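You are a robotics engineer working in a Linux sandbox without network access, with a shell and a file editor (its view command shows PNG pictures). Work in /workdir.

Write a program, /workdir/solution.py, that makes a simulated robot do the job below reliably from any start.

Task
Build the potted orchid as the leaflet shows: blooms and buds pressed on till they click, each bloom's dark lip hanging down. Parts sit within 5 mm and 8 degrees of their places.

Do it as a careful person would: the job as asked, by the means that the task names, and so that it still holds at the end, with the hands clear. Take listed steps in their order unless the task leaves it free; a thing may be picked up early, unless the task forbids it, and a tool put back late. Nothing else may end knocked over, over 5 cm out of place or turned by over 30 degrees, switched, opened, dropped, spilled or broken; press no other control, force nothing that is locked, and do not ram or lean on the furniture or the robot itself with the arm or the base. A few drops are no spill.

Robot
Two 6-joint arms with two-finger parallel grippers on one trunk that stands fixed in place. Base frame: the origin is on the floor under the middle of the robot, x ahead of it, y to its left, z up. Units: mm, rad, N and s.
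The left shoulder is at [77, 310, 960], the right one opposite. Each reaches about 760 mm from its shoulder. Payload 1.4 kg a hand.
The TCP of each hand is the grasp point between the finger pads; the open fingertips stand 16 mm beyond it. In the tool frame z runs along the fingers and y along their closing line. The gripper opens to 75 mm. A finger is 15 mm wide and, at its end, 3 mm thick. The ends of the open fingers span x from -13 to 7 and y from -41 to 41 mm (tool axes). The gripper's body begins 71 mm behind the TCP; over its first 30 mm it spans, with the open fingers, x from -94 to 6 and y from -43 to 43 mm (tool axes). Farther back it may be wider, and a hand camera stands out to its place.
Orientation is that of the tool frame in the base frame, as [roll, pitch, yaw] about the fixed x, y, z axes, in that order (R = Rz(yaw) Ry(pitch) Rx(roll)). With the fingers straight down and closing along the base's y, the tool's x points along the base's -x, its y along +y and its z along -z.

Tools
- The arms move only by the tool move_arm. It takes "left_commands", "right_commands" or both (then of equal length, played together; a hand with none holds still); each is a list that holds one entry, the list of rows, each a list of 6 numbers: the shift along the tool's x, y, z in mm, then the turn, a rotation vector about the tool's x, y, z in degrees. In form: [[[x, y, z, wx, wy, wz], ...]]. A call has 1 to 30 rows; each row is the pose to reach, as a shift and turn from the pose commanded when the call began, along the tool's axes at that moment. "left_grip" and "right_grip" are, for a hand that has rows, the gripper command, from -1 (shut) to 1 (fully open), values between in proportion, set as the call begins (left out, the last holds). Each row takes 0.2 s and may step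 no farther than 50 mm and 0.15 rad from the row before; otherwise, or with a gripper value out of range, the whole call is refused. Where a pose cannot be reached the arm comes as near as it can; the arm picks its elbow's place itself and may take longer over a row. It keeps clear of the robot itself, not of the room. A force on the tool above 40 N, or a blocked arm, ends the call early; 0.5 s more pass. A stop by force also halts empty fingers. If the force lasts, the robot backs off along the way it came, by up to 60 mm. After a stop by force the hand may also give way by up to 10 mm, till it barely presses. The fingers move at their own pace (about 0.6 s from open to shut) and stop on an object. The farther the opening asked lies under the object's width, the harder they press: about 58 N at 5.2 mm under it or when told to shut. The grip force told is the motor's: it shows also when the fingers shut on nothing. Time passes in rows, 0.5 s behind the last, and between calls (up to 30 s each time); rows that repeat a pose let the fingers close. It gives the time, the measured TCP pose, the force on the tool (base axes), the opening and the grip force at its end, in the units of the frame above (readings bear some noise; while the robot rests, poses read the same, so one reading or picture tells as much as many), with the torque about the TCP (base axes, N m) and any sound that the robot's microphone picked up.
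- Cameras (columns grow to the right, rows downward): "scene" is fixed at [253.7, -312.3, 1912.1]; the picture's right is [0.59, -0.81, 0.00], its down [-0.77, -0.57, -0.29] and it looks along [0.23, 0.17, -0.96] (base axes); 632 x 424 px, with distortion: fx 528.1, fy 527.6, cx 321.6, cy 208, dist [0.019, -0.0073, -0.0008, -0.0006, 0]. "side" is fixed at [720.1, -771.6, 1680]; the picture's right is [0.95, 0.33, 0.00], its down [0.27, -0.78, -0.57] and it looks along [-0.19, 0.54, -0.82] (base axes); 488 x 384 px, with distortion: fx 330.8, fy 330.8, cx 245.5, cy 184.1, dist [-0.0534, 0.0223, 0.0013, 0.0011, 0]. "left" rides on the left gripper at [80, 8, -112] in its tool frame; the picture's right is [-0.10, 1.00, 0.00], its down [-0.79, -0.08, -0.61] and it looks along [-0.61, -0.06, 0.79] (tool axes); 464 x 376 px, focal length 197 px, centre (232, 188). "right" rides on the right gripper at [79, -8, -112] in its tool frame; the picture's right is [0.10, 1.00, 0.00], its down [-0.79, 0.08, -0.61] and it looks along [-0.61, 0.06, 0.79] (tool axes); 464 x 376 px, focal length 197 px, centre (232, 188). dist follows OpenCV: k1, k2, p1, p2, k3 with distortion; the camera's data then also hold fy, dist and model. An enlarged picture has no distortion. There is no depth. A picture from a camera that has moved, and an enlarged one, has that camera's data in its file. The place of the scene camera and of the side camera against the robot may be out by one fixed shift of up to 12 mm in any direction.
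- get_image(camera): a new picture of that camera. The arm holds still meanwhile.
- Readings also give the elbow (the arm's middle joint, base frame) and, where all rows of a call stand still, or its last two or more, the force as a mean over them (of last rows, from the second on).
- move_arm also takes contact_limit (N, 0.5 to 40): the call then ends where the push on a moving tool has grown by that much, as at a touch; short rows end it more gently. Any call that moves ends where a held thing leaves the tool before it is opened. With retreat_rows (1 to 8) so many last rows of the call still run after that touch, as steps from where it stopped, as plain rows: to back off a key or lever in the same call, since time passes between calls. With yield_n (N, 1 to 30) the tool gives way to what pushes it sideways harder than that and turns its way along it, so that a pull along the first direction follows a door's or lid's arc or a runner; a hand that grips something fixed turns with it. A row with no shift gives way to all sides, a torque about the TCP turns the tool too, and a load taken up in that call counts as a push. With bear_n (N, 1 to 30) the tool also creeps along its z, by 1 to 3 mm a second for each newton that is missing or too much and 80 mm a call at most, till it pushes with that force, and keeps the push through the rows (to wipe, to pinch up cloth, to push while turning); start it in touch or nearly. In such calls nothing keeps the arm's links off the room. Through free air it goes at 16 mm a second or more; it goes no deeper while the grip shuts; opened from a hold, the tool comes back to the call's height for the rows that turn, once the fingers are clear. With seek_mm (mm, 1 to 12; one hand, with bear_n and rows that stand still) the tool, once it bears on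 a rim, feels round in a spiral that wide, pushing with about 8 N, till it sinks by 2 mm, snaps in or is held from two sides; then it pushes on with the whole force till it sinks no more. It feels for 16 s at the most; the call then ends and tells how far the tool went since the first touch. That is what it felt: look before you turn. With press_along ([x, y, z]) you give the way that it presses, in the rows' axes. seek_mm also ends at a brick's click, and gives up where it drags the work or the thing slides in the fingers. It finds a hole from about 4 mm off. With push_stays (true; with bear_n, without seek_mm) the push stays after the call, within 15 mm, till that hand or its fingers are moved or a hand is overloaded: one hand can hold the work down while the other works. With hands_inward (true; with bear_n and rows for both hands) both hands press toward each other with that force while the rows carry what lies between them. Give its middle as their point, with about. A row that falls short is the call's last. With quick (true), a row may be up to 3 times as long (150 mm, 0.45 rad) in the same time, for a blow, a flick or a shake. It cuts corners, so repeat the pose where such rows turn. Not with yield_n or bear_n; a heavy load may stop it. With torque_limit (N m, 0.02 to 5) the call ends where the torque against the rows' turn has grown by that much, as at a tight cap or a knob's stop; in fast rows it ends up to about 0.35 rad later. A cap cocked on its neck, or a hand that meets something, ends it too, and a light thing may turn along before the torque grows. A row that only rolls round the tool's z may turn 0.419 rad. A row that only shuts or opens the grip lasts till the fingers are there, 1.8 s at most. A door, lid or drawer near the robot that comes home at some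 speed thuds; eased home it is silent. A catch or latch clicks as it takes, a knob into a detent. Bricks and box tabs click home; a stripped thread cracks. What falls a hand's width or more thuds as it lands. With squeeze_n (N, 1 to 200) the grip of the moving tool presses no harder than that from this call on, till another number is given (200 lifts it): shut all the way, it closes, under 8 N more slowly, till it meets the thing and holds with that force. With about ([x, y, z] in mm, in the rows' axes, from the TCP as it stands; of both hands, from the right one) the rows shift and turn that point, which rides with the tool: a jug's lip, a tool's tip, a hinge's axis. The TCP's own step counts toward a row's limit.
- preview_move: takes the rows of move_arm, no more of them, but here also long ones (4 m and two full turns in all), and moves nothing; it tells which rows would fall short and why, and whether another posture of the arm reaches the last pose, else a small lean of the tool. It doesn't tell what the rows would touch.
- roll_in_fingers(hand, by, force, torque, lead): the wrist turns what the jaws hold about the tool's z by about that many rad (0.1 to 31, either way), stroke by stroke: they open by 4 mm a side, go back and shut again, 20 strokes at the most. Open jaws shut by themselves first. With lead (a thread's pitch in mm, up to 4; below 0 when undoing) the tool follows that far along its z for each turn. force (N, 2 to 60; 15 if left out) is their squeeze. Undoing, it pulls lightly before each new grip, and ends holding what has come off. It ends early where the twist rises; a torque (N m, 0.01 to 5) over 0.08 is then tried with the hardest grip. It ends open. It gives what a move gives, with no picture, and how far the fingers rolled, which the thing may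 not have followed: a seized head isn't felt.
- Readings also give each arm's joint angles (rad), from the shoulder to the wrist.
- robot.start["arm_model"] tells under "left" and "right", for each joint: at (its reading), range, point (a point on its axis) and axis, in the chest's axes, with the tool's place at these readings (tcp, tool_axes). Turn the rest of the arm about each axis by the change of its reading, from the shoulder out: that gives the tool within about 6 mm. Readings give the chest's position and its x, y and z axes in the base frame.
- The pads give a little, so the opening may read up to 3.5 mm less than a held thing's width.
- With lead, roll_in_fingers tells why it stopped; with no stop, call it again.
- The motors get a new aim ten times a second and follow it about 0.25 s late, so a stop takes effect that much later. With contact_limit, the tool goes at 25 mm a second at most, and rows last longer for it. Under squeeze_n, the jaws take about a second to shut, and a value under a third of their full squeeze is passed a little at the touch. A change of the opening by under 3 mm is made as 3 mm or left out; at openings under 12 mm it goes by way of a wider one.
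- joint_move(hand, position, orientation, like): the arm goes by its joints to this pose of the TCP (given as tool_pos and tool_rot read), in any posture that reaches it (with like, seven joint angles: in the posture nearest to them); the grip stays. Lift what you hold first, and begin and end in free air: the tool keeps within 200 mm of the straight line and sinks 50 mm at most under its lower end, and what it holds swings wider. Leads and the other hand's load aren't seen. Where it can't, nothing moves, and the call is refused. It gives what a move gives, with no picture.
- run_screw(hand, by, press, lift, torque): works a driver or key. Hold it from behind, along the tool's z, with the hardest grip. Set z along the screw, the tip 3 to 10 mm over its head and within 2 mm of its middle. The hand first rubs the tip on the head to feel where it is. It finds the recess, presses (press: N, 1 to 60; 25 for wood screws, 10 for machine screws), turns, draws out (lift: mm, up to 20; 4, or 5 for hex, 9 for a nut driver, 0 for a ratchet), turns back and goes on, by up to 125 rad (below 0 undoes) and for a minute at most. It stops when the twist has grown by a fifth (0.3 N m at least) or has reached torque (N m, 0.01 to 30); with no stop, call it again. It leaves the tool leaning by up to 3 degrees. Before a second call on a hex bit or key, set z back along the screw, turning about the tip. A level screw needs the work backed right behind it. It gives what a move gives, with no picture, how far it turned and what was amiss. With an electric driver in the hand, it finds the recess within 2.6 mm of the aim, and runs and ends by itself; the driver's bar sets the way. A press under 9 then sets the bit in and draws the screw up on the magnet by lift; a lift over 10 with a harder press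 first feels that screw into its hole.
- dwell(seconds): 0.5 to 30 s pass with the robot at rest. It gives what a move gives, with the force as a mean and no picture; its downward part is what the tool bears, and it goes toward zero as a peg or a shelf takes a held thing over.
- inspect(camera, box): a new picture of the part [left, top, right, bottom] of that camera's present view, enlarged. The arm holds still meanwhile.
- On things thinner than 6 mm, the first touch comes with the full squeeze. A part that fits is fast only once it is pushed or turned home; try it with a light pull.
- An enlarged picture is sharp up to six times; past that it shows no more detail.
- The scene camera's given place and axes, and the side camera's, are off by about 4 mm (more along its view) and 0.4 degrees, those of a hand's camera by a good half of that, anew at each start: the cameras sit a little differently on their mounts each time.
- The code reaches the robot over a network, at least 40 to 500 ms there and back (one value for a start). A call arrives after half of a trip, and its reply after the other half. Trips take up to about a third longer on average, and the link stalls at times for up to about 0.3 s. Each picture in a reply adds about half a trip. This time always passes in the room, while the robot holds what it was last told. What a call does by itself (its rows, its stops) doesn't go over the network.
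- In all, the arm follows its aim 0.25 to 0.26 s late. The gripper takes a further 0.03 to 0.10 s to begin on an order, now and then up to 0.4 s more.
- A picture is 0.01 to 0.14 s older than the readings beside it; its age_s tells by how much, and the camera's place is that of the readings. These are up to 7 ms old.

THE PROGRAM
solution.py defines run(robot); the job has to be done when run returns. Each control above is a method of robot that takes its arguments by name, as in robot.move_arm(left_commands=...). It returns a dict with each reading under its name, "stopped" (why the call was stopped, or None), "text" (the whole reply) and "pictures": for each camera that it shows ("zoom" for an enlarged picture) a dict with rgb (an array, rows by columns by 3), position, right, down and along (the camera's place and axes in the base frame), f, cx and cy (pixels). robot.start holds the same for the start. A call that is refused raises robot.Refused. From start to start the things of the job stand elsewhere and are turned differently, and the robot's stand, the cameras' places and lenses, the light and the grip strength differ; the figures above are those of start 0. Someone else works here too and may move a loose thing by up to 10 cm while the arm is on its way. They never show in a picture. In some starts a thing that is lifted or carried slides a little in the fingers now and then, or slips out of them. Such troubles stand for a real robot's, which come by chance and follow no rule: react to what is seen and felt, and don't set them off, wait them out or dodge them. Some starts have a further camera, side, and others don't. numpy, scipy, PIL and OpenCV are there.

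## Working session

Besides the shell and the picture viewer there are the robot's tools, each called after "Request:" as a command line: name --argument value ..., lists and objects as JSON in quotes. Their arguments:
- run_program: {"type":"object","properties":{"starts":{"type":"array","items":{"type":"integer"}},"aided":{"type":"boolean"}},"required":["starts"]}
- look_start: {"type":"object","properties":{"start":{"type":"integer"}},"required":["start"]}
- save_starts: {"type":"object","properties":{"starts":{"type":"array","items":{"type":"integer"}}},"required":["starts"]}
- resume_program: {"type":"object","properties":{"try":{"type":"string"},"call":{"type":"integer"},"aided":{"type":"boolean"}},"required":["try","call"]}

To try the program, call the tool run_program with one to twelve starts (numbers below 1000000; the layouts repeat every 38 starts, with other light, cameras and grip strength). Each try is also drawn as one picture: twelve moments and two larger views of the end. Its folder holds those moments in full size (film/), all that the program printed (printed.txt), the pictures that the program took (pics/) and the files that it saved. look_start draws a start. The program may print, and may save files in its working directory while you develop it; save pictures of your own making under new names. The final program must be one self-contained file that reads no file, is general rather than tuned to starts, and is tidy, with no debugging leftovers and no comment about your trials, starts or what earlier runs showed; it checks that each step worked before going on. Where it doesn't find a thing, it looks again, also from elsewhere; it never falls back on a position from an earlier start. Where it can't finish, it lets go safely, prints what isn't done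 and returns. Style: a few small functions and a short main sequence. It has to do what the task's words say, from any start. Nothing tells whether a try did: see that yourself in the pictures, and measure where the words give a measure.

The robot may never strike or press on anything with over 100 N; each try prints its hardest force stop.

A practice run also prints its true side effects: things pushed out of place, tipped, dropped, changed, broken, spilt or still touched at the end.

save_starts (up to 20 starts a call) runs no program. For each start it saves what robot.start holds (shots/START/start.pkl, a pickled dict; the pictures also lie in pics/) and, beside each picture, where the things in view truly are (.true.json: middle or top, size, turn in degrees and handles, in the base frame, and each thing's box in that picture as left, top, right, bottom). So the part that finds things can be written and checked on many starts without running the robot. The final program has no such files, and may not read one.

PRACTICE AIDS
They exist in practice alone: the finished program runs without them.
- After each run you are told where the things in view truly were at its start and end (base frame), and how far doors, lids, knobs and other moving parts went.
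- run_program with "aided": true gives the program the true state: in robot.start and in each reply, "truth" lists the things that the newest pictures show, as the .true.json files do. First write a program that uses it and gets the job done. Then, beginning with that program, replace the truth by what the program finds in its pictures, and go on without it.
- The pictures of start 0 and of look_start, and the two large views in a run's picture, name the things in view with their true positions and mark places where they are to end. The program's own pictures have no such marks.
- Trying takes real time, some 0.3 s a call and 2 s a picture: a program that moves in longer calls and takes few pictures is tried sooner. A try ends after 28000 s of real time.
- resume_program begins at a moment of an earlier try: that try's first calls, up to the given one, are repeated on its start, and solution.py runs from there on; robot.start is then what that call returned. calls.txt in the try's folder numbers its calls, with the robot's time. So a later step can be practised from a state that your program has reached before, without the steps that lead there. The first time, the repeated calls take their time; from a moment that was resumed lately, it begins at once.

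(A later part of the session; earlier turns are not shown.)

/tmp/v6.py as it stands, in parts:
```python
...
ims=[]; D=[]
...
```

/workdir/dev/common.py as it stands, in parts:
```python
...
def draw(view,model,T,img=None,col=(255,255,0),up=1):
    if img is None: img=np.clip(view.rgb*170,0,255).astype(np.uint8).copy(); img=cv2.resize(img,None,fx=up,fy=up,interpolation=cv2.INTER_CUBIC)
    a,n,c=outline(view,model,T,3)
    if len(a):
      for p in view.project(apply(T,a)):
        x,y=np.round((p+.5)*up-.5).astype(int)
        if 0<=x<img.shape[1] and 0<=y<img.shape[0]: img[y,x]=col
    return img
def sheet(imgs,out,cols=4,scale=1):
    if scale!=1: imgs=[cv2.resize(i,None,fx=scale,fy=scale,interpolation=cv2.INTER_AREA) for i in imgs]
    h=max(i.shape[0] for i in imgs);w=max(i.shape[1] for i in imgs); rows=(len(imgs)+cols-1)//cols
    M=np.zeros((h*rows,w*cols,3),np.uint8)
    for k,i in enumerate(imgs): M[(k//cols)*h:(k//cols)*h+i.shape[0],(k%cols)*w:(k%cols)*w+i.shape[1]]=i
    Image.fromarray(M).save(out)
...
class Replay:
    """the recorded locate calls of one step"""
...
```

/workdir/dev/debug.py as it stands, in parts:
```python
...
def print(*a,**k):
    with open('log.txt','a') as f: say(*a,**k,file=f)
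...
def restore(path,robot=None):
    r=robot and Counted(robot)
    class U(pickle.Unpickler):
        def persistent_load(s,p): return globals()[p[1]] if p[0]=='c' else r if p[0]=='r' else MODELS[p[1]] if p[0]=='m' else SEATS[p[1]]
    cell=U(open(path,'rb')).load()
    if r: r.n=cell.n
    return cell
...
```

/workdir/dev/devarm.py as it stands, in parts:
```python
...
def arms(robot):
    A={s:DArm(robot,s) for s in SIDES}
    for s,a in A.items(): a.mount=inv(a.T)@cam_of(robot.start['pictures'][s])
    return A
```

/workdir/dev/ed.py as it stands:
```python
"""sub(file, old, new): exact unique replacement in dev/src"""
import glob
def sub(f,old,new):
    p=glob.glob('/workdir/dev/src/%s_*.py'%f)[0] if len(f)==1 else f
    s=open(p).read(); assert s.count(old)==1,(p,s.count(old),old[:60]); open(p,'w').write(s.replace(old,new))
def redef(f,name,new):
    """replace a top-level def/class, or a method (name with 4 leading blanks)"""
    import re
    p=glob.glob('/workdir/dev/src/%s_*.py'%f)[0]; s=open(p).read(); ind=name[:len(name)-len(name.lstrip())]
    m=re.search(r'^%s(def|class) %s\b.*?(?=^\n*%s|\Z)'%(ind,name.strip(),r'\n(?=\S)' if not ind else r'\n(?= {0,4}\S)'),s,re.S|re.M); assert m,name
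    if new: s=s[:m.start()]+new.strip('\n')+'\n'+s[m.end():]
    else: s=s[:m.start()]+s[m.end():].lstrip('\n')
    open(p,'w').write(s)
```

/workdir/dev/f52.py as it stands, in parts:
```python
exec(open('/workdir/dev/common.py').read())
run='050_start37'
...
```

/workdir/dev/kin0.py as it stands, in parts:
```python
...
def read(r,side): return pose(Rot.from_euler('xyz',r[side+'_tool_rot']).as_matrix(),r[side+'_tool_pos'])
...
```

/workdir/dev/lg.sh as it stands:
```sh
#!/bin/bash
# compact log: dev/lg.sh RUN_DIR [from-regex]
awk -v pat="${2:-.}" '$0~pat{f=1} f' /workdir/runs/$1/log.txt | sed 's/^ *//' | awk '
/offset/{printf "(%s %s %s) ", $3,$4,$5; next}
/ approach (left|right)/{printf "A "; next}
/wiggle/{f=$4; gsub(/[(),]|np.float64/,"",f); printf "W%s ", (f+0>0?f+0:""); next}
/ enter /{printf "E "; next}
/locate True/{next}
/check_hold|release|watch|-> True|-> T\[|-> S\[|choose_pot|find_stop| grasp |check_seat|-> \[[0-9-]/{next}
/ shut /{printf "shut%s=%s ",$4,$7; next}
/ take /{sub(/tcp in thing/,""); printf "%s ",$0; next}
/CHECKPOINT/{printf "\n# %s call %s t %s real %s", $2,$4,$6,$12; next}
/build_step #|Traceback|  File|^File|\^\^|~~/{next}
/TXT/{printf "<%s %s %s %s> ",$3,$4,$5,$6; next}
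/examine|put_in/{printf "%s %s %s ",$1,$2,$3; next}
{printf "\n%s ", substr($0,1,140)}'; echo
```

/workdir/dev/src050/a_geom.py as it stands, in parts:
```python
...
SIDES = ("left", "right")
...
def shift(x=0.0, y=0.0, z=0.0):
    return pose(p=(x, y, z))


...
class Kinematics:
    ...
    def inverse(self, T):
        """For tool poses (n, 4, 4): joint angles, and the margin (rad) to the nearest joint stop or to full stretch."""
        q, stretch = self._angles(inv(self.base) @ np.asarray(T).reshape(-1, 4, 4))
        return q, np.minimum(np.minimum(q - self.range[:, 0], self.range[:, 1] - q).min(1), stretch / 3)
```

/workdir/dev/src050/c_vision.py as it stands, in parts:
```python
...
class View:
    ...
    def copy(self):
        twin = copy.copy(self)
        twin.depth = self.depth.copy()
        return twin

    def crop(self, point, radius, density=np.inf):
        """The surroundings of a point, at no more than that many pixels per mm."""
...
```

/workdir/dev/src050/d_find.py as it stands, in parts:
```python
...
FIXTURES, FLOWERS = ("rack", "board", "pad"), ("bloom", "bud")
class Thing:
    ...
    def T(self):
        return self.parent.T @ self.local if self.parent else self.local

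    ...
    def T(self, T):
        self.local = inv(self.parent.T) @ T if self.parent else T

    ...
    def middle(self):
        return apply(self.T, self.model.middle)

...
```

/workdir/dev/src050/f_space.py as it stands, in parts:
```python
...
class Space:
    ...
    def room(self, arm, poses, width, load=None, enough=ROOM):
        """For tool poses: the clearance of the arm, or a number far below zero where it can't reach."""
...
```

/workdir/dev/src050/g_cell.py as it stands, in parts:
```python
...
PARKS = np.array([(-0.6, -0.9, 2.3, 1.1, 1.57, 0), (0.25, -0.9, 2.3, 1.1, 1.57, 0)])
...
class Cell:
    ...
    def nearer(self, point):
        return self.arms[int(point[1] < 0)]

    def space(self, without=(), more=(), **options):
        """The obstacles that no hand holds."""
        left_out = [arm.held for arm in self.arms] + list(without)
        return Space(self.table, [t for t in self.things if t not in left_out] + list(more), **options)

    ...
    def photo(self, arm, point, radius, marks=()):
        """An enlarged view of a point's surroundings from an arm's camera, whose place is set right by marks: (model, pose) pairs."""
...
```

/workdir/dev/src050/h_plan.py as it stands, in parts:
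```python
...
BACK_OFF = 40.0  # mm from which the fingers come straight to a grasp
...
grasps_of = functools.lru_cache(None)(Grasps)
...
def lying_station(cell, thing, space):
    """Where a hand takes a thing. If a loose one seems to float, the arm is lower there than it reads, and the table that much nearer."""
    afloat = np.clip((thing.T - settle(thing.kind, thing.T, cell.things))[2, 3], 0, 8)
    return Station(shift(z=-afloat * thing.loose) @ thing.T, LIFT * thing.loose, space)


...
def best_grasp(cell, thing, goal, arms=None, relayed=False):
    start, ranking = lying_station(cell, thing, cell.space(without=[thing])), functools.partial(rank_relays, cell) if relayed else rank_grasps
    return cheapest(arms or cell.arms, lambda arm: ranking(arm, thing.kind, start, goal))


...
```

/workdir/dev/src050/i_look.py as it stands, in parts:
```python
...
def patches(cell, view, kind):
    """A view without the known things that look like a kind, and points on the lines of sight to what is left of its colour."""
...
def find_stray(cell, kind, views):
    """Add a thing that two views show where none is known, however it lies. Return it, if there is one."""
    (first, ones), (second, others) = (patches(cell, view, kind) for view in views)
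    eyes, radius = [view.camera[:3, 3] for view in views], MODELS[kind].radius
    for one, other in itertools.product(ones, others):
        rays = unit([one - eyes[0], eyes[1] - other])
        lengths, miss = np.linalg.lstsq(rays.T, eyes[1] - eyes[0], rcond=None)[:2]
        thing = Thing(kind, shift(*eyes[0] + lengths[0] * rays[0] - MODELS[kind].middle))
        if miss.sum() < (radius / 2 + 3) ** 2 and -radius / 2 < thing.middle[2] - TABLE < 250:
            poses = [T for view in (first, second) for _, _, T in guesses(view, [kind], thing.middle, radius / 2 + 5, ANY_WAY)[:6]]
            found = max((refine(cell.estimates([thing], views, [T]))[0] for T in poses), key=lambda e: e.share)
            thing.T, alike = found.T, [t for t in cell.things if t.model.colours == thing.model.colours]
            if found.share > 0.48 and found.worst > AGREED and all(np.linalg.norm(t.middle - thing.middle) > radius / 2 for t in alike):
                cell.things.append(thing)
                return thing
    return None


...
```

View /tmp/a.png

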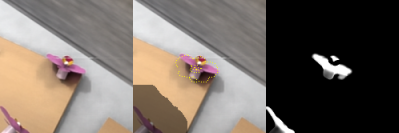

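```bash
cd /workdir && sed -n '1,/^def outline/p' dev/src/c_vision.py | grep -n "def colour" -B0 -A22; grep -n "COLOURS\b" -A12 dev/src/c_vision.py | head -30; sed -n '/^def find_edges/,/^def /p' dev/src/c_vision.py
```

```text
45:    def colour(self, name):
46-        if name not in self.maps:
47-            r, g, b = cv2.split(cv2.GaussianBlur(self.rgb, (0, 0), self.blur))
48-            self.maps[name] = np.clip(COLOURS[name](r, g, b), 0, 1).astype(np.float32)
49-        return self.maps[name]
50-
51-    def copy(self):
52-        twin = copy.copy(self)
53-        twin.depth = self.depth.copy()
54-        return twin
55-
56-    def crop(self, point, radius, density=np.inf):
57-        """The surroundings of a point, at no more than that many pixels per mm."""
58-        k = min(1.0, density / self.scale(point))
59-        half = int(radius * self.scale(point)) + 1
60-        corner = np.round(self.project(point)).astype(int) - half
61-        move, size = np.float32(np.c_[np.eye(2), -corner]), (2 * half, 2 * half)
62-        part, n = copy.copy(self), max(int(2 * half * k), 4)
63-        part.rgb = cv2.resize(cv2.warpAffine(self.rgb, move, size), (n, n), interpolation=cv2.INTER_AREA)
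64-        part.depth = cv2.resize(cv2.warpAffine(self.depth, move, size, flags=cv2.INTER_NEAREST), (n, n), interpolation=cv2.INTER_NEAREST)
65-        part.f, part.centre = self.f * n / size[0], (self.centre - corner + 0.5) * n / size[0] - 0.5
66-        part.shape, part.maps, part.blur = (n, n), {}, max(self.blur * k, 0.3)
67-        return part
48:            self.maps[name] = np.clip(COLOURS[name](r, g, b), 0, 1).astype(np.float32)
49-        return self.maps[name]
50-
51-    def copy(self):
52-        twin = copy.copy(self)
53-        twin.depth = self.depth.copy()
54-        return twin
55-
56-    def crop(self, point, radius, density=np.inf):
57-        """The surroundings of a point, at no more than that many pixels per mm."""
58-        k = min(1.0, density / self.scale(point))
59-        half = int(radius * self.scale(point)) + 1
60-        corner = np.round(self.project(point)).astype(int) - half
--
307:    names, labels = [None, *COLOURS], np.zeros(stencil.shape, np.uint8)
308-    for points, colour in sorted(pieces, key=lambda piece: -view.distance(piece[0]).mean()):
309-        if view.distance(points).min() > 30:
310-            pixels = np.round(np.clip(stencil.project(points), -4000, 4000) * 16).astype(np.int32)
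311-            cv2.fillConvexPoly(labels, cv2.convexHull(pixels), names.index(colour) if colour in names else 0, shift=4)
312-    blind, places = grow(seen.hidden.astype(np.uint8), 3) > 0, np.indices(np.subtract(stencil.shape, seen.shape) + 1)[::-1].T
313-    shifts, score = (stencil.project(view.focus) - seen.project(view.focus) - places) / stencil.scale(view.focus), 10.0
314-    for i in np.unique(labels[labels > 0]):
315-        edges = np.where(blind, 0, seen.colour(names[i]) - cv2.GaussianBlur(seen.colour(names[i]), (0, 0), 4))
316-        score += cv2.matchTemplate((labels == i).astype(np.float32), edges, cv2.TM_CCORR).T
317-    return shifts.reshape(-1, 2)[np.argmax(score * (1 - 0.3 * np.sum(shifts ** 2, 2) / reach ** 2))]
def find_edges(view, points, normals, colours, reach):
    """How far along each normal the colour really ends (pixels), and how clearly."""
    steps = np.arange(-reach - 4, reach + 5, dtype=float)
    lines = view.project(points)[:, None] + normals[:, None] * steps[:, None]
    value = np.zeros(lines.shape[:2], np.float32)
    for name in set(colours):
        value[colours == name] = sample(view.colour(name), lines[colours == name])
    drop = (value[:, :-8] + value[:, 1:-7] + value[:, 2:-6] - value[:, 6:-2] - value[:, 7:-1] - value[:, 8:]) / 3
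    drop += 0.5 * (value[:, 3:-5] - value[:, 5:-3])
    blind = sample(view.depth, lines) < view.distance(points)[:, None] - 2
    drop[blind[:, :-8] | blind[:, 8:]] = 0
    best = np.argmax(drop * (1 - 0.4 * (steps[4:-4] / reach) ** 2), 1)
    rows = np.arange(len(points))
    near = best[:, None] + np.arange(9)
    rgb = sample(view.rgb, lines[rows[:, None], near])
    slope = np.maximum(np.einsum("nkc,nc->nk", np.diff(rgb, axis=1), rgb[:, 7] - rgb[:, 1]), 0) ** 2
    middle = slope @ (np.arange(8) - 3.5) / (slope.sum(1) + 1e-12)
    return steps[4:-4][best] + middle, drop[rows, best]


class Estimate:
    """The pose of a model as some views show it.

    prior is the information matrix of the first guess, in the model's frame. The guess moves along with the estimate base, if any.
    share tells how much of the outline the views bear out, worst how much the poorest of them does.
    """

    def __init__(self, model, T, prior, views, base=None):
        self.model, self.T, self.prior, self.views, self.base = model, T, prior, views, base
        self.first = inv(base.T) @ T if base else T
        self.share, self.worst, self.covariance = 0.0, 0.0, inv(prior)

    @property
    def guess(self):
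        return self.base.T @ self.first if self.base else self.first


class Edges:
    """The edges of one estimate in one view, as terms of a least-squares fit."""

    def __init__(self, estimate, view, reach):
        self.estimate, self.view, self.reach = estimate, view, reach
        self.local, self.normal, colour = outline(view, estimate.model, estimate.T)
        if len(self.local):
            points = apply(estimate.T, self.local)
            offset, clear = find_edges(view, points, self.normal, colour, reach)
            self.target, self.clear = np.sum(view.project(points) * self.normal, 1) + offset, clear > 0.3

    def terms(self):
        """Information and pull for the model's and the camera's twist, with the outline free to swell a little."""
        view, T = self.view, self.estimate.T
        M = inv(view.camera) @ T
        c = apply(M, self.local)
        miss = self.target - np.sum(view.project(apply(T, self.local)) * self.normal, 1)
        slope = np.c_[self.normal, -np.sum(self.normal * c[:, :2], 1) / c[:, 2]] * (view.f / c[:, 2:])
        own = slope @ M[:3, :3]
        jac = np.c_[own, np.cross(self.local, own), -slope, -np.cross(c, slope), miss, np.ones(len(c))]
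        weight = self.clear / (1 + (miss / max(self.reach / 3, 1.0)) ** 2) ** 2 * EDGE_WEIGHT
        self.hits = self.clear & (np.abs(miss) < np.maximum(1.5, 0.5 * view.f / c[:, 2]))
        A = jac.T @ (jac * weight[:, None])
        A = A[:13, :13] - np.outer(A[13, :13], A[13, :13]) / (A[13, 13] + 4)
        return A[:12, :12], A[:12, 12]


def fit(estimates, reaches, moved=None):
```

```bash
cd /workdir && cat dev/states.py; sed -n '/    def views/,$p' dev/common.py; sed -n '/    def photo/,/    def [a-z]*(self/p' dev/src/g_cell.py; grep -n "find_stray" runs/050_start37/log.txt
```

```text
# ---- record the inputs of every locate for offline tests
import sys
STATES=[]
_photo=Cell.photo
def _ph(s,arm,point,radius,marks=()):
    v=_photo(s,arm,point,radius,marks); v.call=R[0].n; v.side=arm and arm.side; v.qs=[(a.read.copy(),a.way.copy(),a.width) for a in s.arms]; return v
Cell.photo=_ph
def record(cell,things,views):
    up=lambda t: t.parent.side if isinstance(t.parent,Arm) else cell.things.index(t.parent) if t.parent in cell.things else None
    f=sys._getframe(); names=[]; seat=None
    while f:
        names.append(f.f_code.co_name); seat=seat or (f.f_locals.get('seat') if isinstance(f.f_locals.get('seat'),Seat) else None); f=f.f_back
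    STATES.append(dict(n=R[0].n,things=[(t.kind,t.local.copy(),up(t),t.clicked) for t in cell.things],idx=[cell.things.index(t) for t in things],
        views=[(v.call,v.side,v.doubt.copy(),v.qs) for v in views],arms=[(a.read.copy(),a.way.copy(),a.width) for a in cell.arms],seat=seat and SEATS.index(seat),
        seated={SEATS.index(s):cell.things.index(t) for s,t in cell.seated.items()},stack=[n for n in names if n not in('g','locate','record','look','guarded','attempt','run')]))
    return STATES[-1]
    def views(s,st):
        out=[]
        for call,side,doubt,qs in st['views']:
            s.set_arms(qs); s.call=call; arm=s.cell.arms[SIDES.index(side)]
            v=s.cell.photo(arm,arm.T[:3,3],50); v.doubt=doubt.copy(); out.append(v)
        s.set_arms(st['arms']); return out
    def load(s,st):
        s.set_things(st); v=s.views(st); return [s.cell.things[i] for i in st['idx']],v
def ov(estimates,h=300,txt=''):
    ims=[overlay(estimates,j) for j in range(len(estimates[0].views))]
    im=np.concatenate([cv2.resize(i,(i.shape[1]*h//i.shape[0],h),interpolation=cv2.INTER_AREA) for i in ims],1)
    cv2.putText(im,txt,(3,h-6),0,0.5,(255,255,255),1); return im
    def photo(self, arm, point, radius, marks=()):
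        """An enlarged view of a point's surroundings from an arm's camera, whose place is set right by marks: (model, pose) pairs."""
        lens, c = self.lenses[arm.side], apply(inv(arm.eye), point)
        size = np.array(lens["rgb"].shape[1::-1])
        half = size / 2 * np.clip(2 * radius * lens["f"] / max(c[2], 1) / size[1], 1 / 6, 1)
        centre = np.clip(c[:2] / max(c[2], 1) * lens["f"] + [lens["cx"], lens["cy"]], half, size - half)
        picture = self.robot.inspect(camera=arm.side, box=np.round(np.r_[centre - half, centre + half]).astype(int).tolist())["pictures"]["zoom"]
        arm.read = arm.nominal.inverse(camera_of(picture) @ inv(arm.given_mount))[0][0]
        view, other = View(picture, self.whites[arm.side], arm.eye), self.other(arm)
        view.focus = point
        view.cover_balls(arm.balls(arm.q)[0] + [0, 0, 0, 0.7])
        view.hide(PALM, arm.T)
        if marks:
            view.camera = view.camera @ shift(*-sighted_shift(view, marks, 15))
        view.cover_balls(other.balls(other.q)[0] + [0, 0, 0, 1 if marks else 3])
        return view

    def shapes(self, thing):
102:  [211|528] find_stray long leaf []
166:  [301|697] find_stray long leaf []
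167:  [317|743] find_stray long leaf []
793:   [1050|2307] find_stray bloom []
804:   [1076|2354] find_stray bloom []
1005:  [1344|2966] find_stray bloom []
1012:  [1413|3110] find_stray bloom []
1019:  [1481|3237] find_stray bloom []
```

```bash
cd /workdir && export OMP_NUM_THREADS=1 OPENBLAS_NUM_THREADS=1; cat > dev/f53.py <<'EOF'
exec(open('/workdir/dev/common.py').read())
run='050_start37'; R_=Replay(run,17); cell=R_.cell; pics=R_.pics
calls=sorted(pics); ims=[]
def vw(call,side='right'):
    for a in cell.arms: a.read=PARKS[0].copy()
    R_.call=call; arm=cell.arms[SIDES.index(side)]; return cell.photo(arm,arm.T[:3,3],50)
_ref=refine
def refine(es):
    r=_ref(es); LOG.append(r[0]); return r
for n in 1344,1413,1481:
    LOG=[]
    i=calls.index(n); views=[vw(calls[i]),vw(calls[i-1])]
    print(n,[[p.round() for p in patches(cell,v,'bloom')[1]] for v in views],[v.camera[:3,3].round() for v in views])
    r=find_stray(cell,'bloom',views); print(r and r.middle,[(round(e.share,2),round(e.worst,2)) for e in LOG])
    if r: cell.things.remove(r)
    for v in views:
        part=v.crop(np.array([384,-238,757.]),60,3); im=np.clip(part.rgb*170,0,255).astype(np.uint8).copy(); im[part.hidden]//=2
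        if LOG: e=max(LOG,key=lambda e:e.share); draw(part,e.model,e.T,im)
        ims.append(cv2.resize(im,(240,240)))
sheet(ims,'/tmp/a.png',6)
EOF
python dev/f53.py
```

```text
1344 [[array([ 377., -239.,  755.])], [array([ 373., -242.,  755.])]] [array([ 312., -334., 1084.]), array([ 420., -171., 1085.])]
None [(np.float64(0.45), np.float64(0.16)), (np.float64(0.38), np.float64(0.39)), (np.float64(0.34), np.float64(0.15)), (np.float64(0.32), np.float64(0.2)), (np.float64(0.32), np.float64(0.31)), (np.float64(0.29), np.float64(0.28)), (np.float64(0.36), np.float64(0.2)), (np.float64(0.34), np.float64(0.34)), (np.float64(0.3), np.float64(0.15)), (np.float64(0.33), np.float64(0.35)), (np.float64(0.34), np.float64(0.22)), (np.float64(0.28), np.float64(0.11))]
1413 [[array([ 378., -243.,  755.])], [array([ 375., -241.,  755.])]] [array([ 269., -222., 1084.]), array([ 442., -245., 1082.])]
None [(np.float64(0.35), np.float64(0.26)), (np.float64(0.31), np.float64(0.19)), (np.float64(0.36), np.float64(0.28)), (np.float64(0.26), np.float64(0.07)), (np.float64(0.35), np.float64(0.35)), (np.float64(0.4), np.float64(0.12)), (np.float64(0.26), np.float64(0.09)), (np.float64(0.28), np.float64(0.11)), (np.float64(0.27), np.float64(0.09)), (np.float64(0.3), np.float64(0.28)), (np.float64(0.29), np.float64(0.23)), (np.float64(0.28), np.float64(0.18))]
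1481 [[array([ 377., -244.,  755.])], [array([ 374., -231.,  755.])]] [array([ 255., -133., 1066.]), array([ 415., -228., 1085.])]
None [(np.float64(0.45), np.float64(0.09)), (np.float64(0.3), np.float64(0.1)), (np.float64(0.25), np.float64(0.1)), (np.float64(0.41), np.float64(0.41)), (np.float64(0.41), np.float64(0.38)), (np.float64(0.33), np.float64(0.28)), (np.float64(0.18), np.float64(0.11)), (np.float64(0.21), np.float64(0.09)), (np.float64(0.24), np.float64(0.12)), (np.float64(0.18), np.float64(0.1)), (np.float64(0.28), np.float64(0.28)), (np.float64(0.25), np.float64(0.13))]
```

View /tmp/a.png

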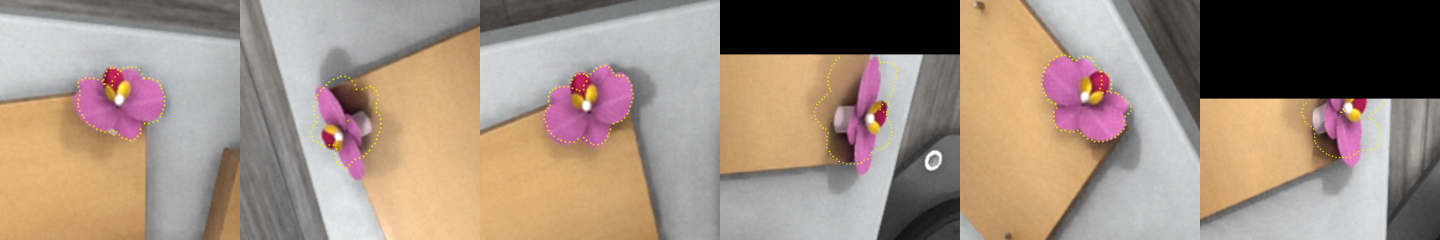

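```bash
cd /workdir && export OMP_NUM_THREADS=1 OPENBLAS_NUM_THREADS=1; cat > /tmp/e3.py <<'EOF'
import sys; sys.path.insert(0,'/workdir/dev')
from ed import *
sub('i','ANY_WAY)[:6]]','ANY_WAY)[:25]]')
EOF
python /tmp/e3.py; sed -i 's/\[(round(e.share,2),round(e.worst,2)) for e in LOG\]/[(i,int(100*e.share),int(100*e.worst)) for i,e in enumerate(LOG) if e.share>0.44],time.process_time()/' dev/f53.py; python dev/f53.py
```

```text
1344 [[array([ 377., -239.,  755.])], [array([ 373., -242.,  755.])]] [array([ 312., -334., 1084.]), array([ 420., -171., 1085.])]
[ 378.08 -241.18  761.31] [(0, 45, 15), (7, 44, 45), (19, 89, 92), (20, 89, 93), (22, 45, 37), (24, 88, 91)] 5.325891798
1413 [[array([ 378., -243.,  755.])], [array([ 375., -241.,  755.])]] [array([ 269., -222., 1084.]), array([ 442., -245., 1082.])]
[ 377.52 -240.84  763.53] [(13, 92, 96), (19, 91, 94), (20, 91, 95), (40, 49, 10)] 9.775568065
1481 [[array([ 377., -244.,  755.])], [array([ 374., -231.,  755.])]] [array([ 255., -133., 1066.]), array([ 415., -228., 1085.])]
[ 377.11 -239.19  763.99] [(0, 44, 9), (19, 88, 92), (24, 87, 88), (41, 88, 90), (44, 89, 93)] 14.591035598
```

```bash
cd /workdir && dev/lg.sh 050_start68 | cut -c1-900 | head -120 | grep -v "free_hands\|search\|comes_along\|-> False\|^build_step\|^place_pot" | head -75
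```

```text
# c_prepare call 0 t 0 real 0
# c_calibrate call 11 t 10 real 26
[11|9] calibrate 
# c_place_pot call 59 t 177 real 146
[59|176] place_pot 
[59|176] clear_away 
[59|176] move_aside bloom@[ 484 -110  758] S[504. 274. 748.] [59|176] examine left A E shut20=42.5 [71|235] take left bloom  [ 0.5 -3.1 20. ] z [ 0.25  0.7  -0.67] y [-0.94  0.34  0.  ] tilt 47 
[71|235] lift left 
[73|237] lay_down left T[504. 274. 748.] E 
[79|253] move_aside short leaf@[526 -42 768] S[ 527. -248.  750.] [79|253] examine right A E shut35=13.2 [90|281] take right short leaf  [-9.5  2.1 42.6] z [ 0.75  0.01 -0.67] y [-0.01  1.    0.01] tilt 44 
[90|281] lift right 
[93|284] lay_down right T[ 527. -248.  750.] E 
[99|300] move_aside long leaf@[535 163 767] S[ 583. -354.  740.] [99|300] examine right A E shut35=39.2 [111|334] take right long leaf  [57.2 -0.4 60.6] z [ 0.81  0.1  -0.58] y [0.01 0.98 0.19] tilt 51 
[111|334] lift right 
[114|337] lay_down right T[ 583. -354.  740.] E 
[121|356] move_aside long leaf@[542  27 768] S[ 572. -294.  740.] [121|356] examine right A E shut35=14.3 [131|383] take right long leaf  [-5.7  1.3 44.8] z [ 0.5   0.01 -0.86] y [-0.01  1.    0.  ] tilt 27 
[131|383] lift right 
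[134|386] lay_down right T[ 572. -294.  740.] 
[134|386] TROUBLE a place is beyond the right arm's reach 
[135|386] find_spare_place right 
[135|386] lay_down right T[ 546. -207.  748.] E 
[151|416] place_pot 
[151|416] clear_away 
[151|416] move_aside bloom@[ 557 -114  758] S[505. 345. 748.] [151|416] examine left A E shut20=42.2 [163|468] take left bloom  [-3.9 -1.8 17.8] z [ 0.76  0.27 -0.59] y [-0.34  0.94 -0.  ] tilt 54 
[163|468] lift left 
[165|471] lay_down left T[505. 345. 748.] E 
[171|488] move_aside long leaf@[ 610 -205  757] S[ 588. -224.  740.] [171|488] examine right A E shut35=13.2 [182|523] take right long leaf  [-5.9 -0.2 29.1] z [ 0.95  0.   -0.31] y [-0.  1.  0.] tilt 55 
[182|523] lift right 
[184|525] lay_down right T[ 588. -224.  740.] E 
[190|538] -> [inf] cpu 1.9 
[190|538] move_aside tall spike@[762 359 759] [190|538] examine left 
[194|569] drag_pot A A E shut40=61.8 
[217|632] drag_pot A A E shut40=0.0 
[232|663] TROUBLE the fingertips missed the pot's slots 
[243|671] place_pot 
[243|671] clear_away 
[243|671] -> [inf] cpu 1.9 
[243|671] move_aside tall spike@[762 359 759] [243|671] examine left 
[248|704] drag_pot A A E shut40=61.8 
[273|769] drag_pot A A E shut40=61.8 
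[291|802] drag_pot A A E shut40=61.8 
# c_clear_away call 322 t 844 real 992
[322|843] clear_away 
[322|843] -> [inf] cpu 1.9 
[322|843] move_aside tall spike@[762 359 759] [322|843] examine left 
# c_build_step00 call 327 t 877 real 1031[327|877] examine right A E shut35=13.2 [337|908] take right long leaf  [-9.1  1.3 37.5] z [ 0.87  0.   -0.5 ] y [-0.  1. -0.] tilt 48 
[337|908] lift right [340|918] put_in right (3.9 38.5 2.6deg) A (1.3 28.3 1.4deg) W (0.6 21.8 0.9deg) W4 (0.5 10.6 1.9deg) W2 (1.9 3.7 1.5deg) W2 (3.8 4.4 2.2deg) W5 (5.6 4.0 2.9deg) (1.4 32.5 1.5deg) A (1.4 28.0 1.4deg) W (0.3 20.6 0.9deg) W4 (5.0 4.9 2.0deg) W2 (5.3 2.9 2.4deg) (1.0 31.6 1.3deg) A (2.3 27.7 1.0deg) W (1.0 23.6 1.1deg) W (0.5 22.9 0.9deg) W (2.1 23.3 1.2deg) A (5.7 26.5 0.6deg) A (2.4 27.4 0.3deg) W (4.4 23.0 0.4deg) A (2.1 26.0 0.8deg) A (1.4 26.1 0.6deg) W (5.3 23.0 1.0deg) (3.9 32.0 1.0deg) A (0.4 27.6 0.6deg) W (1.0 22.7 0.8deg) W4 (1.7 22.9 0.9deg) W (4.1 23.4 0.6deg) A (1.2 25.1 0.4deg) A (1.8 28.2 0.8deg) W (5.7 23.8 0.3deg) A (2.0 26.3 0.2deg) 
[449|1120] TROUBLE the long leaf doesn't go in 
[452|1129] find_spare_place right 
[452|1129] lay_down right T[ 544. -209.  740.] E 
[481|1199] lift right [484|1207] put_in right (1.8 42.3 3.4deg) A (0.9 25.9 0.6deg) W (0.6 18.7 0.6deg) W4 (0.7 10.8 2.3deg) W2 (0.2 0.9 1.8deg) (0.3 -0.2 2.6deg) 
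# c_build_step01 call 508 t 1251 real 1508
# c_build_step02 call 574 t 1268 real 1630[574|1267] examine right A E shut35=13.0 [585|1365] take right short leaf  [-10.9   0.8  42.6] z [ 0.74  0.01 -0.67] y [-0.01  1.    0.  ] tilt 44 
[585|1365] lift right 
# c_build_step03 call 613 t 1418 real 1729[613|1417] examine right A E shut35=13.0 [623|1438] take right short leaf  [-3.6 -0.9 38.8] z [-0.32 -0.   -0.95] y [-0. -1.  0.] tilt 45 
[623|1438] lift right [626|1448] put_in right (3.3 39.7 1.6deg) A (1.0 27.1 0.9deg) W (3.0 22.5 1.1deg) (2.7 33.9 1.0deg) A (1.6 27.4 0.6deg) W (4.5 22.3 1.0deg) (6.1 34.1 0.7deg) A (0.2 25.7 0.3deg) W (0.7 11.5 0.3deg) W2 (0.8 1.2 1.0deg) (0.2 1.2 2.0deg) 
# c_build_step04 call 666 t 1511 real 1850
[666|1510] -> [inf] cpu 1.5 
[666|1510] move_aside tall spike@[762 359 759] [666|1510] examine left 
[670|1522] TROUBLE no hand gets hold of a tall spike 
[682|1538] -> [inf] cpu 1.3 
[682|1538] move_aside tall spike@[762 359 759] [682|1538] examine left 
[687|1564] TROUBLE no hand gets hold of a tall spike 
[698|1572] -> [inf] cpu 1.5 
[698|1572] move_aside tall spike@[762 359 759] [698|1572] examine left 
[703|1596] TROUBLE no hand gets hold of a tall spike 
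[713|1603] -> [inf] cpu 1.4 
[713|1603] move_aside tall spike@[762 359 759] [713|1603] examine left 
[718|1627] TROUBLE no hand gets hold of a tall spike 
[728|1635] -> [inf] cpu 1.5 
[728|1635] move_aside tall spike@[762 359 759] [728|1635] examine left 
[733|1659] TROUBLE no hand gets hold of a tall spike 
```

```bash
cd /workdir && export OMP_NUM_THREADS=1 OPENBLAS_NUM_THREADS=1; sed -n 338,352p runs/050_start68/log.txt | cut -c1-160; cat > dev/f54.py <<'EOF'
exec(open('/workdir/dev/common.py').read())
for run in '050_start68','048_start30':
  cell=restore(f'runs/{run}/c_build_step04.pkl' if '68' in run else f'runs/{run}/c_place_pot.pkl')
  print(cell.table,[a.kin.points[:2].round() for a in cell.arms],[a.offsets for a in cell.arms])
  print([(t.kind,t.middle.round().tolist(),t.T[2,:3].round(2).tolist()) for t in cell.things if t.kind not in FLOWERS])
  for t in [t for t in cell.things if t.loose and t.kind in('tall spike','long leaf')]:
    g=grasps_of(t.kind); arm=cell.nearer(t.middle); arm.setbacks=[]
    st=lying_station(cell,t,cell.space(without=[t])); P=st.poses[0]@g.T; m=arm.kin.inverse(P)[1]
    ok=np.flatnonzero(m>0.0); print(t.kind,t.middle,t.T[:3,3],'reach',len(ok),(m>0.05).sum(),best_grasp(cell,t,None)[0])
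    rooms=np.array([st.space.room(arm,shift(*o*st.away)@P[ok]@shift(z=-b),g.opening[ok],enough=l+4)-l for o,b,l in((0, 0, -2.6), (0, BACK_OFF, 4), (1, 0, 2), (0, 4, 0), (0, 18, 1.5), (0.5, 0, 1))]).T
    for i in np.argsort(-rooms.clip(-30,0).sum(1)-m[ok])[:6]: print('  ',P[ok[i]][:3,3].round(),P[ok[i]][:3,2],P[ok[i]][:3,1],'w',g.width[ok[i]],'m',m[ok[i]].round(3),rooms[i].round(1))
EOF
python dev/f54.py; sed -n '/    def inverse/,/^class/p' dev/src/e_arm.py; sed -n '/    def room/,/^def \|^class/p' dev/src/f_space.py | head -30
```

```text
  [499|1236] locate True pot 0.93 [ 1.1 -1.   1.   0.  -0.  -0. ] long leaf 0.60 [-0.4  0.1  0.7 -0.   0.6  0.5]
  [499|1236]    offset 0.7 10.8 2.3deg [-0.5  0.4 10.8 -0.4  2.3  0.2]
  [501|1244] wiggle right (2.0,) miss [ 0.5 -0.1  3.4] 0.8deg F [0.5, 0.2, -1.2]
  [503|1244] locate True pot 0.80 [ 0.1 -0.7  0.2 -0.  -0.   0.4] long leaf 0.53 [-0.8  0.1  0.5 -0.6  1.3  2.1]
  [503|1244]    offset 0.2 0.9 1.8deg [-0.   0.2  0.9 -0.2  0.6  1.7]
  [503|1244] release right pot@[559 -36 779]
 [506|1251] check_seat [right,left] #0 long leaf
  [508|1251] locate True pot 0.96 [-0.3  1.1  0.9  0.   0.  -0.3] long leaf 0.60 [ 0.8  0.2 -0.5  1.   1.7 -1.3]
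  [508|1251]    offset 0.3 -0.2 2.6deg [-0.3  0.2 -0.2  0.7  2.4  0.7]
  [508|1251] -> [-0.2,2.6] cpu 0.3
CHECKPOINT c_build_step01 call 508 t 1251 pics 193 cpu 286 real 1508
[508|1251] build_step #1 long leaf
 [508|1251] TROUBLE no grasp takes a long leaf to its place
build_step: no grasp takes a long leaf to its place
[508|1251] free_hands
[[ 408.02 -534.09]
 [1088.02  645.91]] [array([[ 60., 300., 919.],
       [ 79., 294., 960.]]), array([[  60., -300.,  919.],
       [  78., -309.,  960.]])] [array([ 0.  ,  0.  ,  0.01, -0.11, -0.01, -0.06]), array([ 0.  ,  0.01, -0.  , -0.02,  0.05,  0.04])]
[('leaflet', [931.0, -22.0, 868.0], [0.0, 0.0, 1.0]), ('pad', [717.0, -297.0, 745.0], [0.0, 0.0, 1.0]), ('pad', [784.0, 390.0, 745.0], [0.0, -0.0, 1.0]), ('board', [524.0, 351.0, 744.0], [0.0, -0.0, 1.0]), ('board', [513.0, -222.0, 744.0], [-0.0, -0.0, 1.0]), ('pot', [557.0, -36.0, 780.0], [0.0, -0.0, 1.0]), ('rack', [477.0, 60.0, 754.0], [-0.0, -0.0, 1.0]), ('long leaf', [555.0, 55.0, 818.0], [-0.04, 0.01, 1.0]), ('tall spike', [762.0, 359.0, 759.0], [-0.0, 0.0, 1.0]), ('short spike', [685.0, -255.0, 759.0], [0.0, 0.0, 1.0]), ('long leaf', [566.0, -409.0, 749.0], [-0.33, 0.0, 0.95]), ('short leaf', [622.0, -34.0, 820.0], [-0.04, -0.0, 1.0]), ('short leaf', [491.0, -36.0, 820.0], [-0.03, 0.01, 1.0])]
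tall spike [761.74 359.04 759.03] [757.67 210.53 754.03] reach 0 0 inf
long leaf [ 566.21 -409.03  749.32] [ 587.69 -350.72  741.52] reach 373 330 1.227086700391814
   [ 541. -419.  770.] [ 0.66 -0.71 -0.25] [ 0.17  0.47 -0.86] w 6.0 m 0.429 [4.  4.  4.  2.6 3.9 4. ]
   [ 580. -362.  784.] [ 0.38  0.4  -0.83] [-0.91  0.32 -0.26] w 17.0 m 0.33 [4. 4. 4. 4. 4. 4.]
   [ 580. -363.  783.] [ 0.4   0.49 -0.78] [-0.91  0.32 -0.26] w 17.0 m 0.33 [4. 4. 4. 4. 4. 4.]
   [ 582. -361.  780.] [ 0.4   0.49 -0.78] [-0.91  0.32 -0.26] w 17.0 m 0.328 [4. 4. 4. 4. 4. 4.]
   [ 582. -361.  780.] [ 0.38  0.4  -0.83] [-0.91  0.32 -0.26] w 17.0 m 0.328 [4. 4. 4. 4. 4. 4.]
   [ 581. -361.  784.] [ 0.36  0.31 -0.88] [-0.91  0.32 -0.26] w 17.0 m 0.326 [4. 4. 4. 4. 4. 4.]
[[ 408.03 -546.01]
 [1088.03  633.99]] [array([[ 60., 300., 919.],
       [ 78., 291., 960.]]), array([[  60., -300.,  919.],
       [  78., -310.,  960.]])] [array([ 0.01, -0.  ,  0.01, -0.11, -0.01, -0.06]), array([ 0.  , -0.01, -0.  , -0.01,  0.06,  0.03])]
[('leaflet', [938.0, -37.0, 868.0], [0.0, 0.0, 1.0]), ('pot', [686.0, -5.0, 779.0], [0.0, -0.0, 1.0]), ('pad', [783.0, 369.0, 745.0], [0.0, 0.0, 1.0]), ('pad', [713.0, -311.0, 746.0], [0.0, -0.0, 1.0]), ('board', [523.0, 332.0, 744.0], [0.0, 0.0, 1.0]), ('board', [512.0, -237.0, 744.0], [-0.0, -0.0, 1.0]), ('rack', [496.0, 42.0, 754.0], [0.0, 0.0, 1.0]), ('tall spike', [761.0, 342.0, 759.0], [0.0, 0.0, 1.0]), ('short spike', [684.0, -272.0, 759.0], [0.0, 0.0, 1.0]), ('long leaf', [532.0, 146.0, 768.0], [-0.06, 0.01, 1.0]), ('long leaf', [541.0, 11.0, 768.0], [-0.06, -0.0, 1.0]), ('short leaf', [517.0, 77.0, 768.0], [-0.06, 0.01, 1.0]), ('short leaf', [524.0, -58.0, 768.0], [-0.06, 0.02, 1.0])]
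tall spike [760.63 342.29 759.03] [756.49 193.78 754.05] reach 1 0 inf
   [736. 467. 763.] [ 0.86 -0.12 -0.5 ] [0.14 0.99 0.  ] w 9.5 m 0.003 [ -96.4    4.  -101.   -99.    -1.6 -100. ]
long leaf [532.49 146.33 767.69] [474.76 143.27 743.63] reach 442 435 0.30000000000000016
   [467. 145. 784.] [ 0.78 -0.17 -0.6 ] [ 0.03  0.97 -0.24] w 17.0 m 0.649 [0.8 4.  4.  0.7 4.  4. ]
   [464. 143. 781.] [ 0.83  0.05 -0.55] [-0.06  1.    0.01] w 14.0 m 0.638 [2.  4.  4.  1.6 4.  4. ]
   [465. 143. 784.] [ 0.83  0.05 -0.55] [-0.06  1.    0.01] w 14.0 m 0.638 [4. 4. 4. 4. 4. 4.]
   [466. 143. 781.] [ 0.83  0.05 -0.55] [-0.06  1.    0.01] w 14.0 m 0.636 [1.9 4.  4.  1.5 4.  4. ]
   [466. 143. 784.] [ 0.83  0.05 -0.55] [-0.06  1.    0.01] w 14.0 m 0.636 [4. 4. 4. 4. 4. 4.]
   [468. 143. 781.] [ 0.83  0.05 -0.55] [-0.06  1.    0.01] w 14.0 m 0.634 [1.8 4.  4.  1.4 4.  4. ]
long leaf [540.88  10.65 767.69] [483.3    7.32 743.29] reach 495 469 0.30000000000000016
   [474.  10. 783.] [ 0.84 -0.16 -0.51] [ 0.03  0.97 -0.25] w 17.0 m 0.552 [0.7 4.  4.  0.1 4.  4. ]
   [471.   7. 781.] [ 0.96  0.05 -0.26] [-0.06  1.   -0.  ] w 14.0 m 0.54 [4.  4.  4.  3.7 4.  4. ]
   [471.   7. 778.] [ 0.96  0.05 -0.26] [-0.06  1.   -0.  ] w 14.0 m 0.539 [2.2 4.  4.  0.7 2.8 4. ]
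   [472.   7. 781.] [ 0.96  0.05 -0.26] [-0.06  1.   -0.  ] w 14.0 m 0.538 [4.  4.  4.  3.6 4.  4. ]
   [472.   7. 778.] [ 0.96  0.05 -0.26] [-0.06  1.   -0.  ] w 14.0 m 0.537 [2.1 4.  4.  0.6 2.8 4. ]
   [474.   7. 780.] [ 0.96  0.05 -0.26] [-0.06  1.   -0.  ] w 14.0 m 0.536 [4.  4.  4.  3.5 4.  4. ]
    def room(self, arm, poses, width, load=None, enough=ROOM):
        """For tool poses: the clearance of the arm, or a number far below zero where it can't reach."""
        qs, margin = arm.kin.inverse(poses)
        gaps = np.full(len(qs), -99.0)
        reached = np.flatnonzero(margin > 0.045)
        for part in np.array_split(reached, len(reached) // 400 + 1) if len(reached) else ():
            gaps[part] = self.clearance(arm.balls(qs[part], np.broadcast_to(width, len(qs))[part], load), enough)
        return gaps


def travel(a, b):
```

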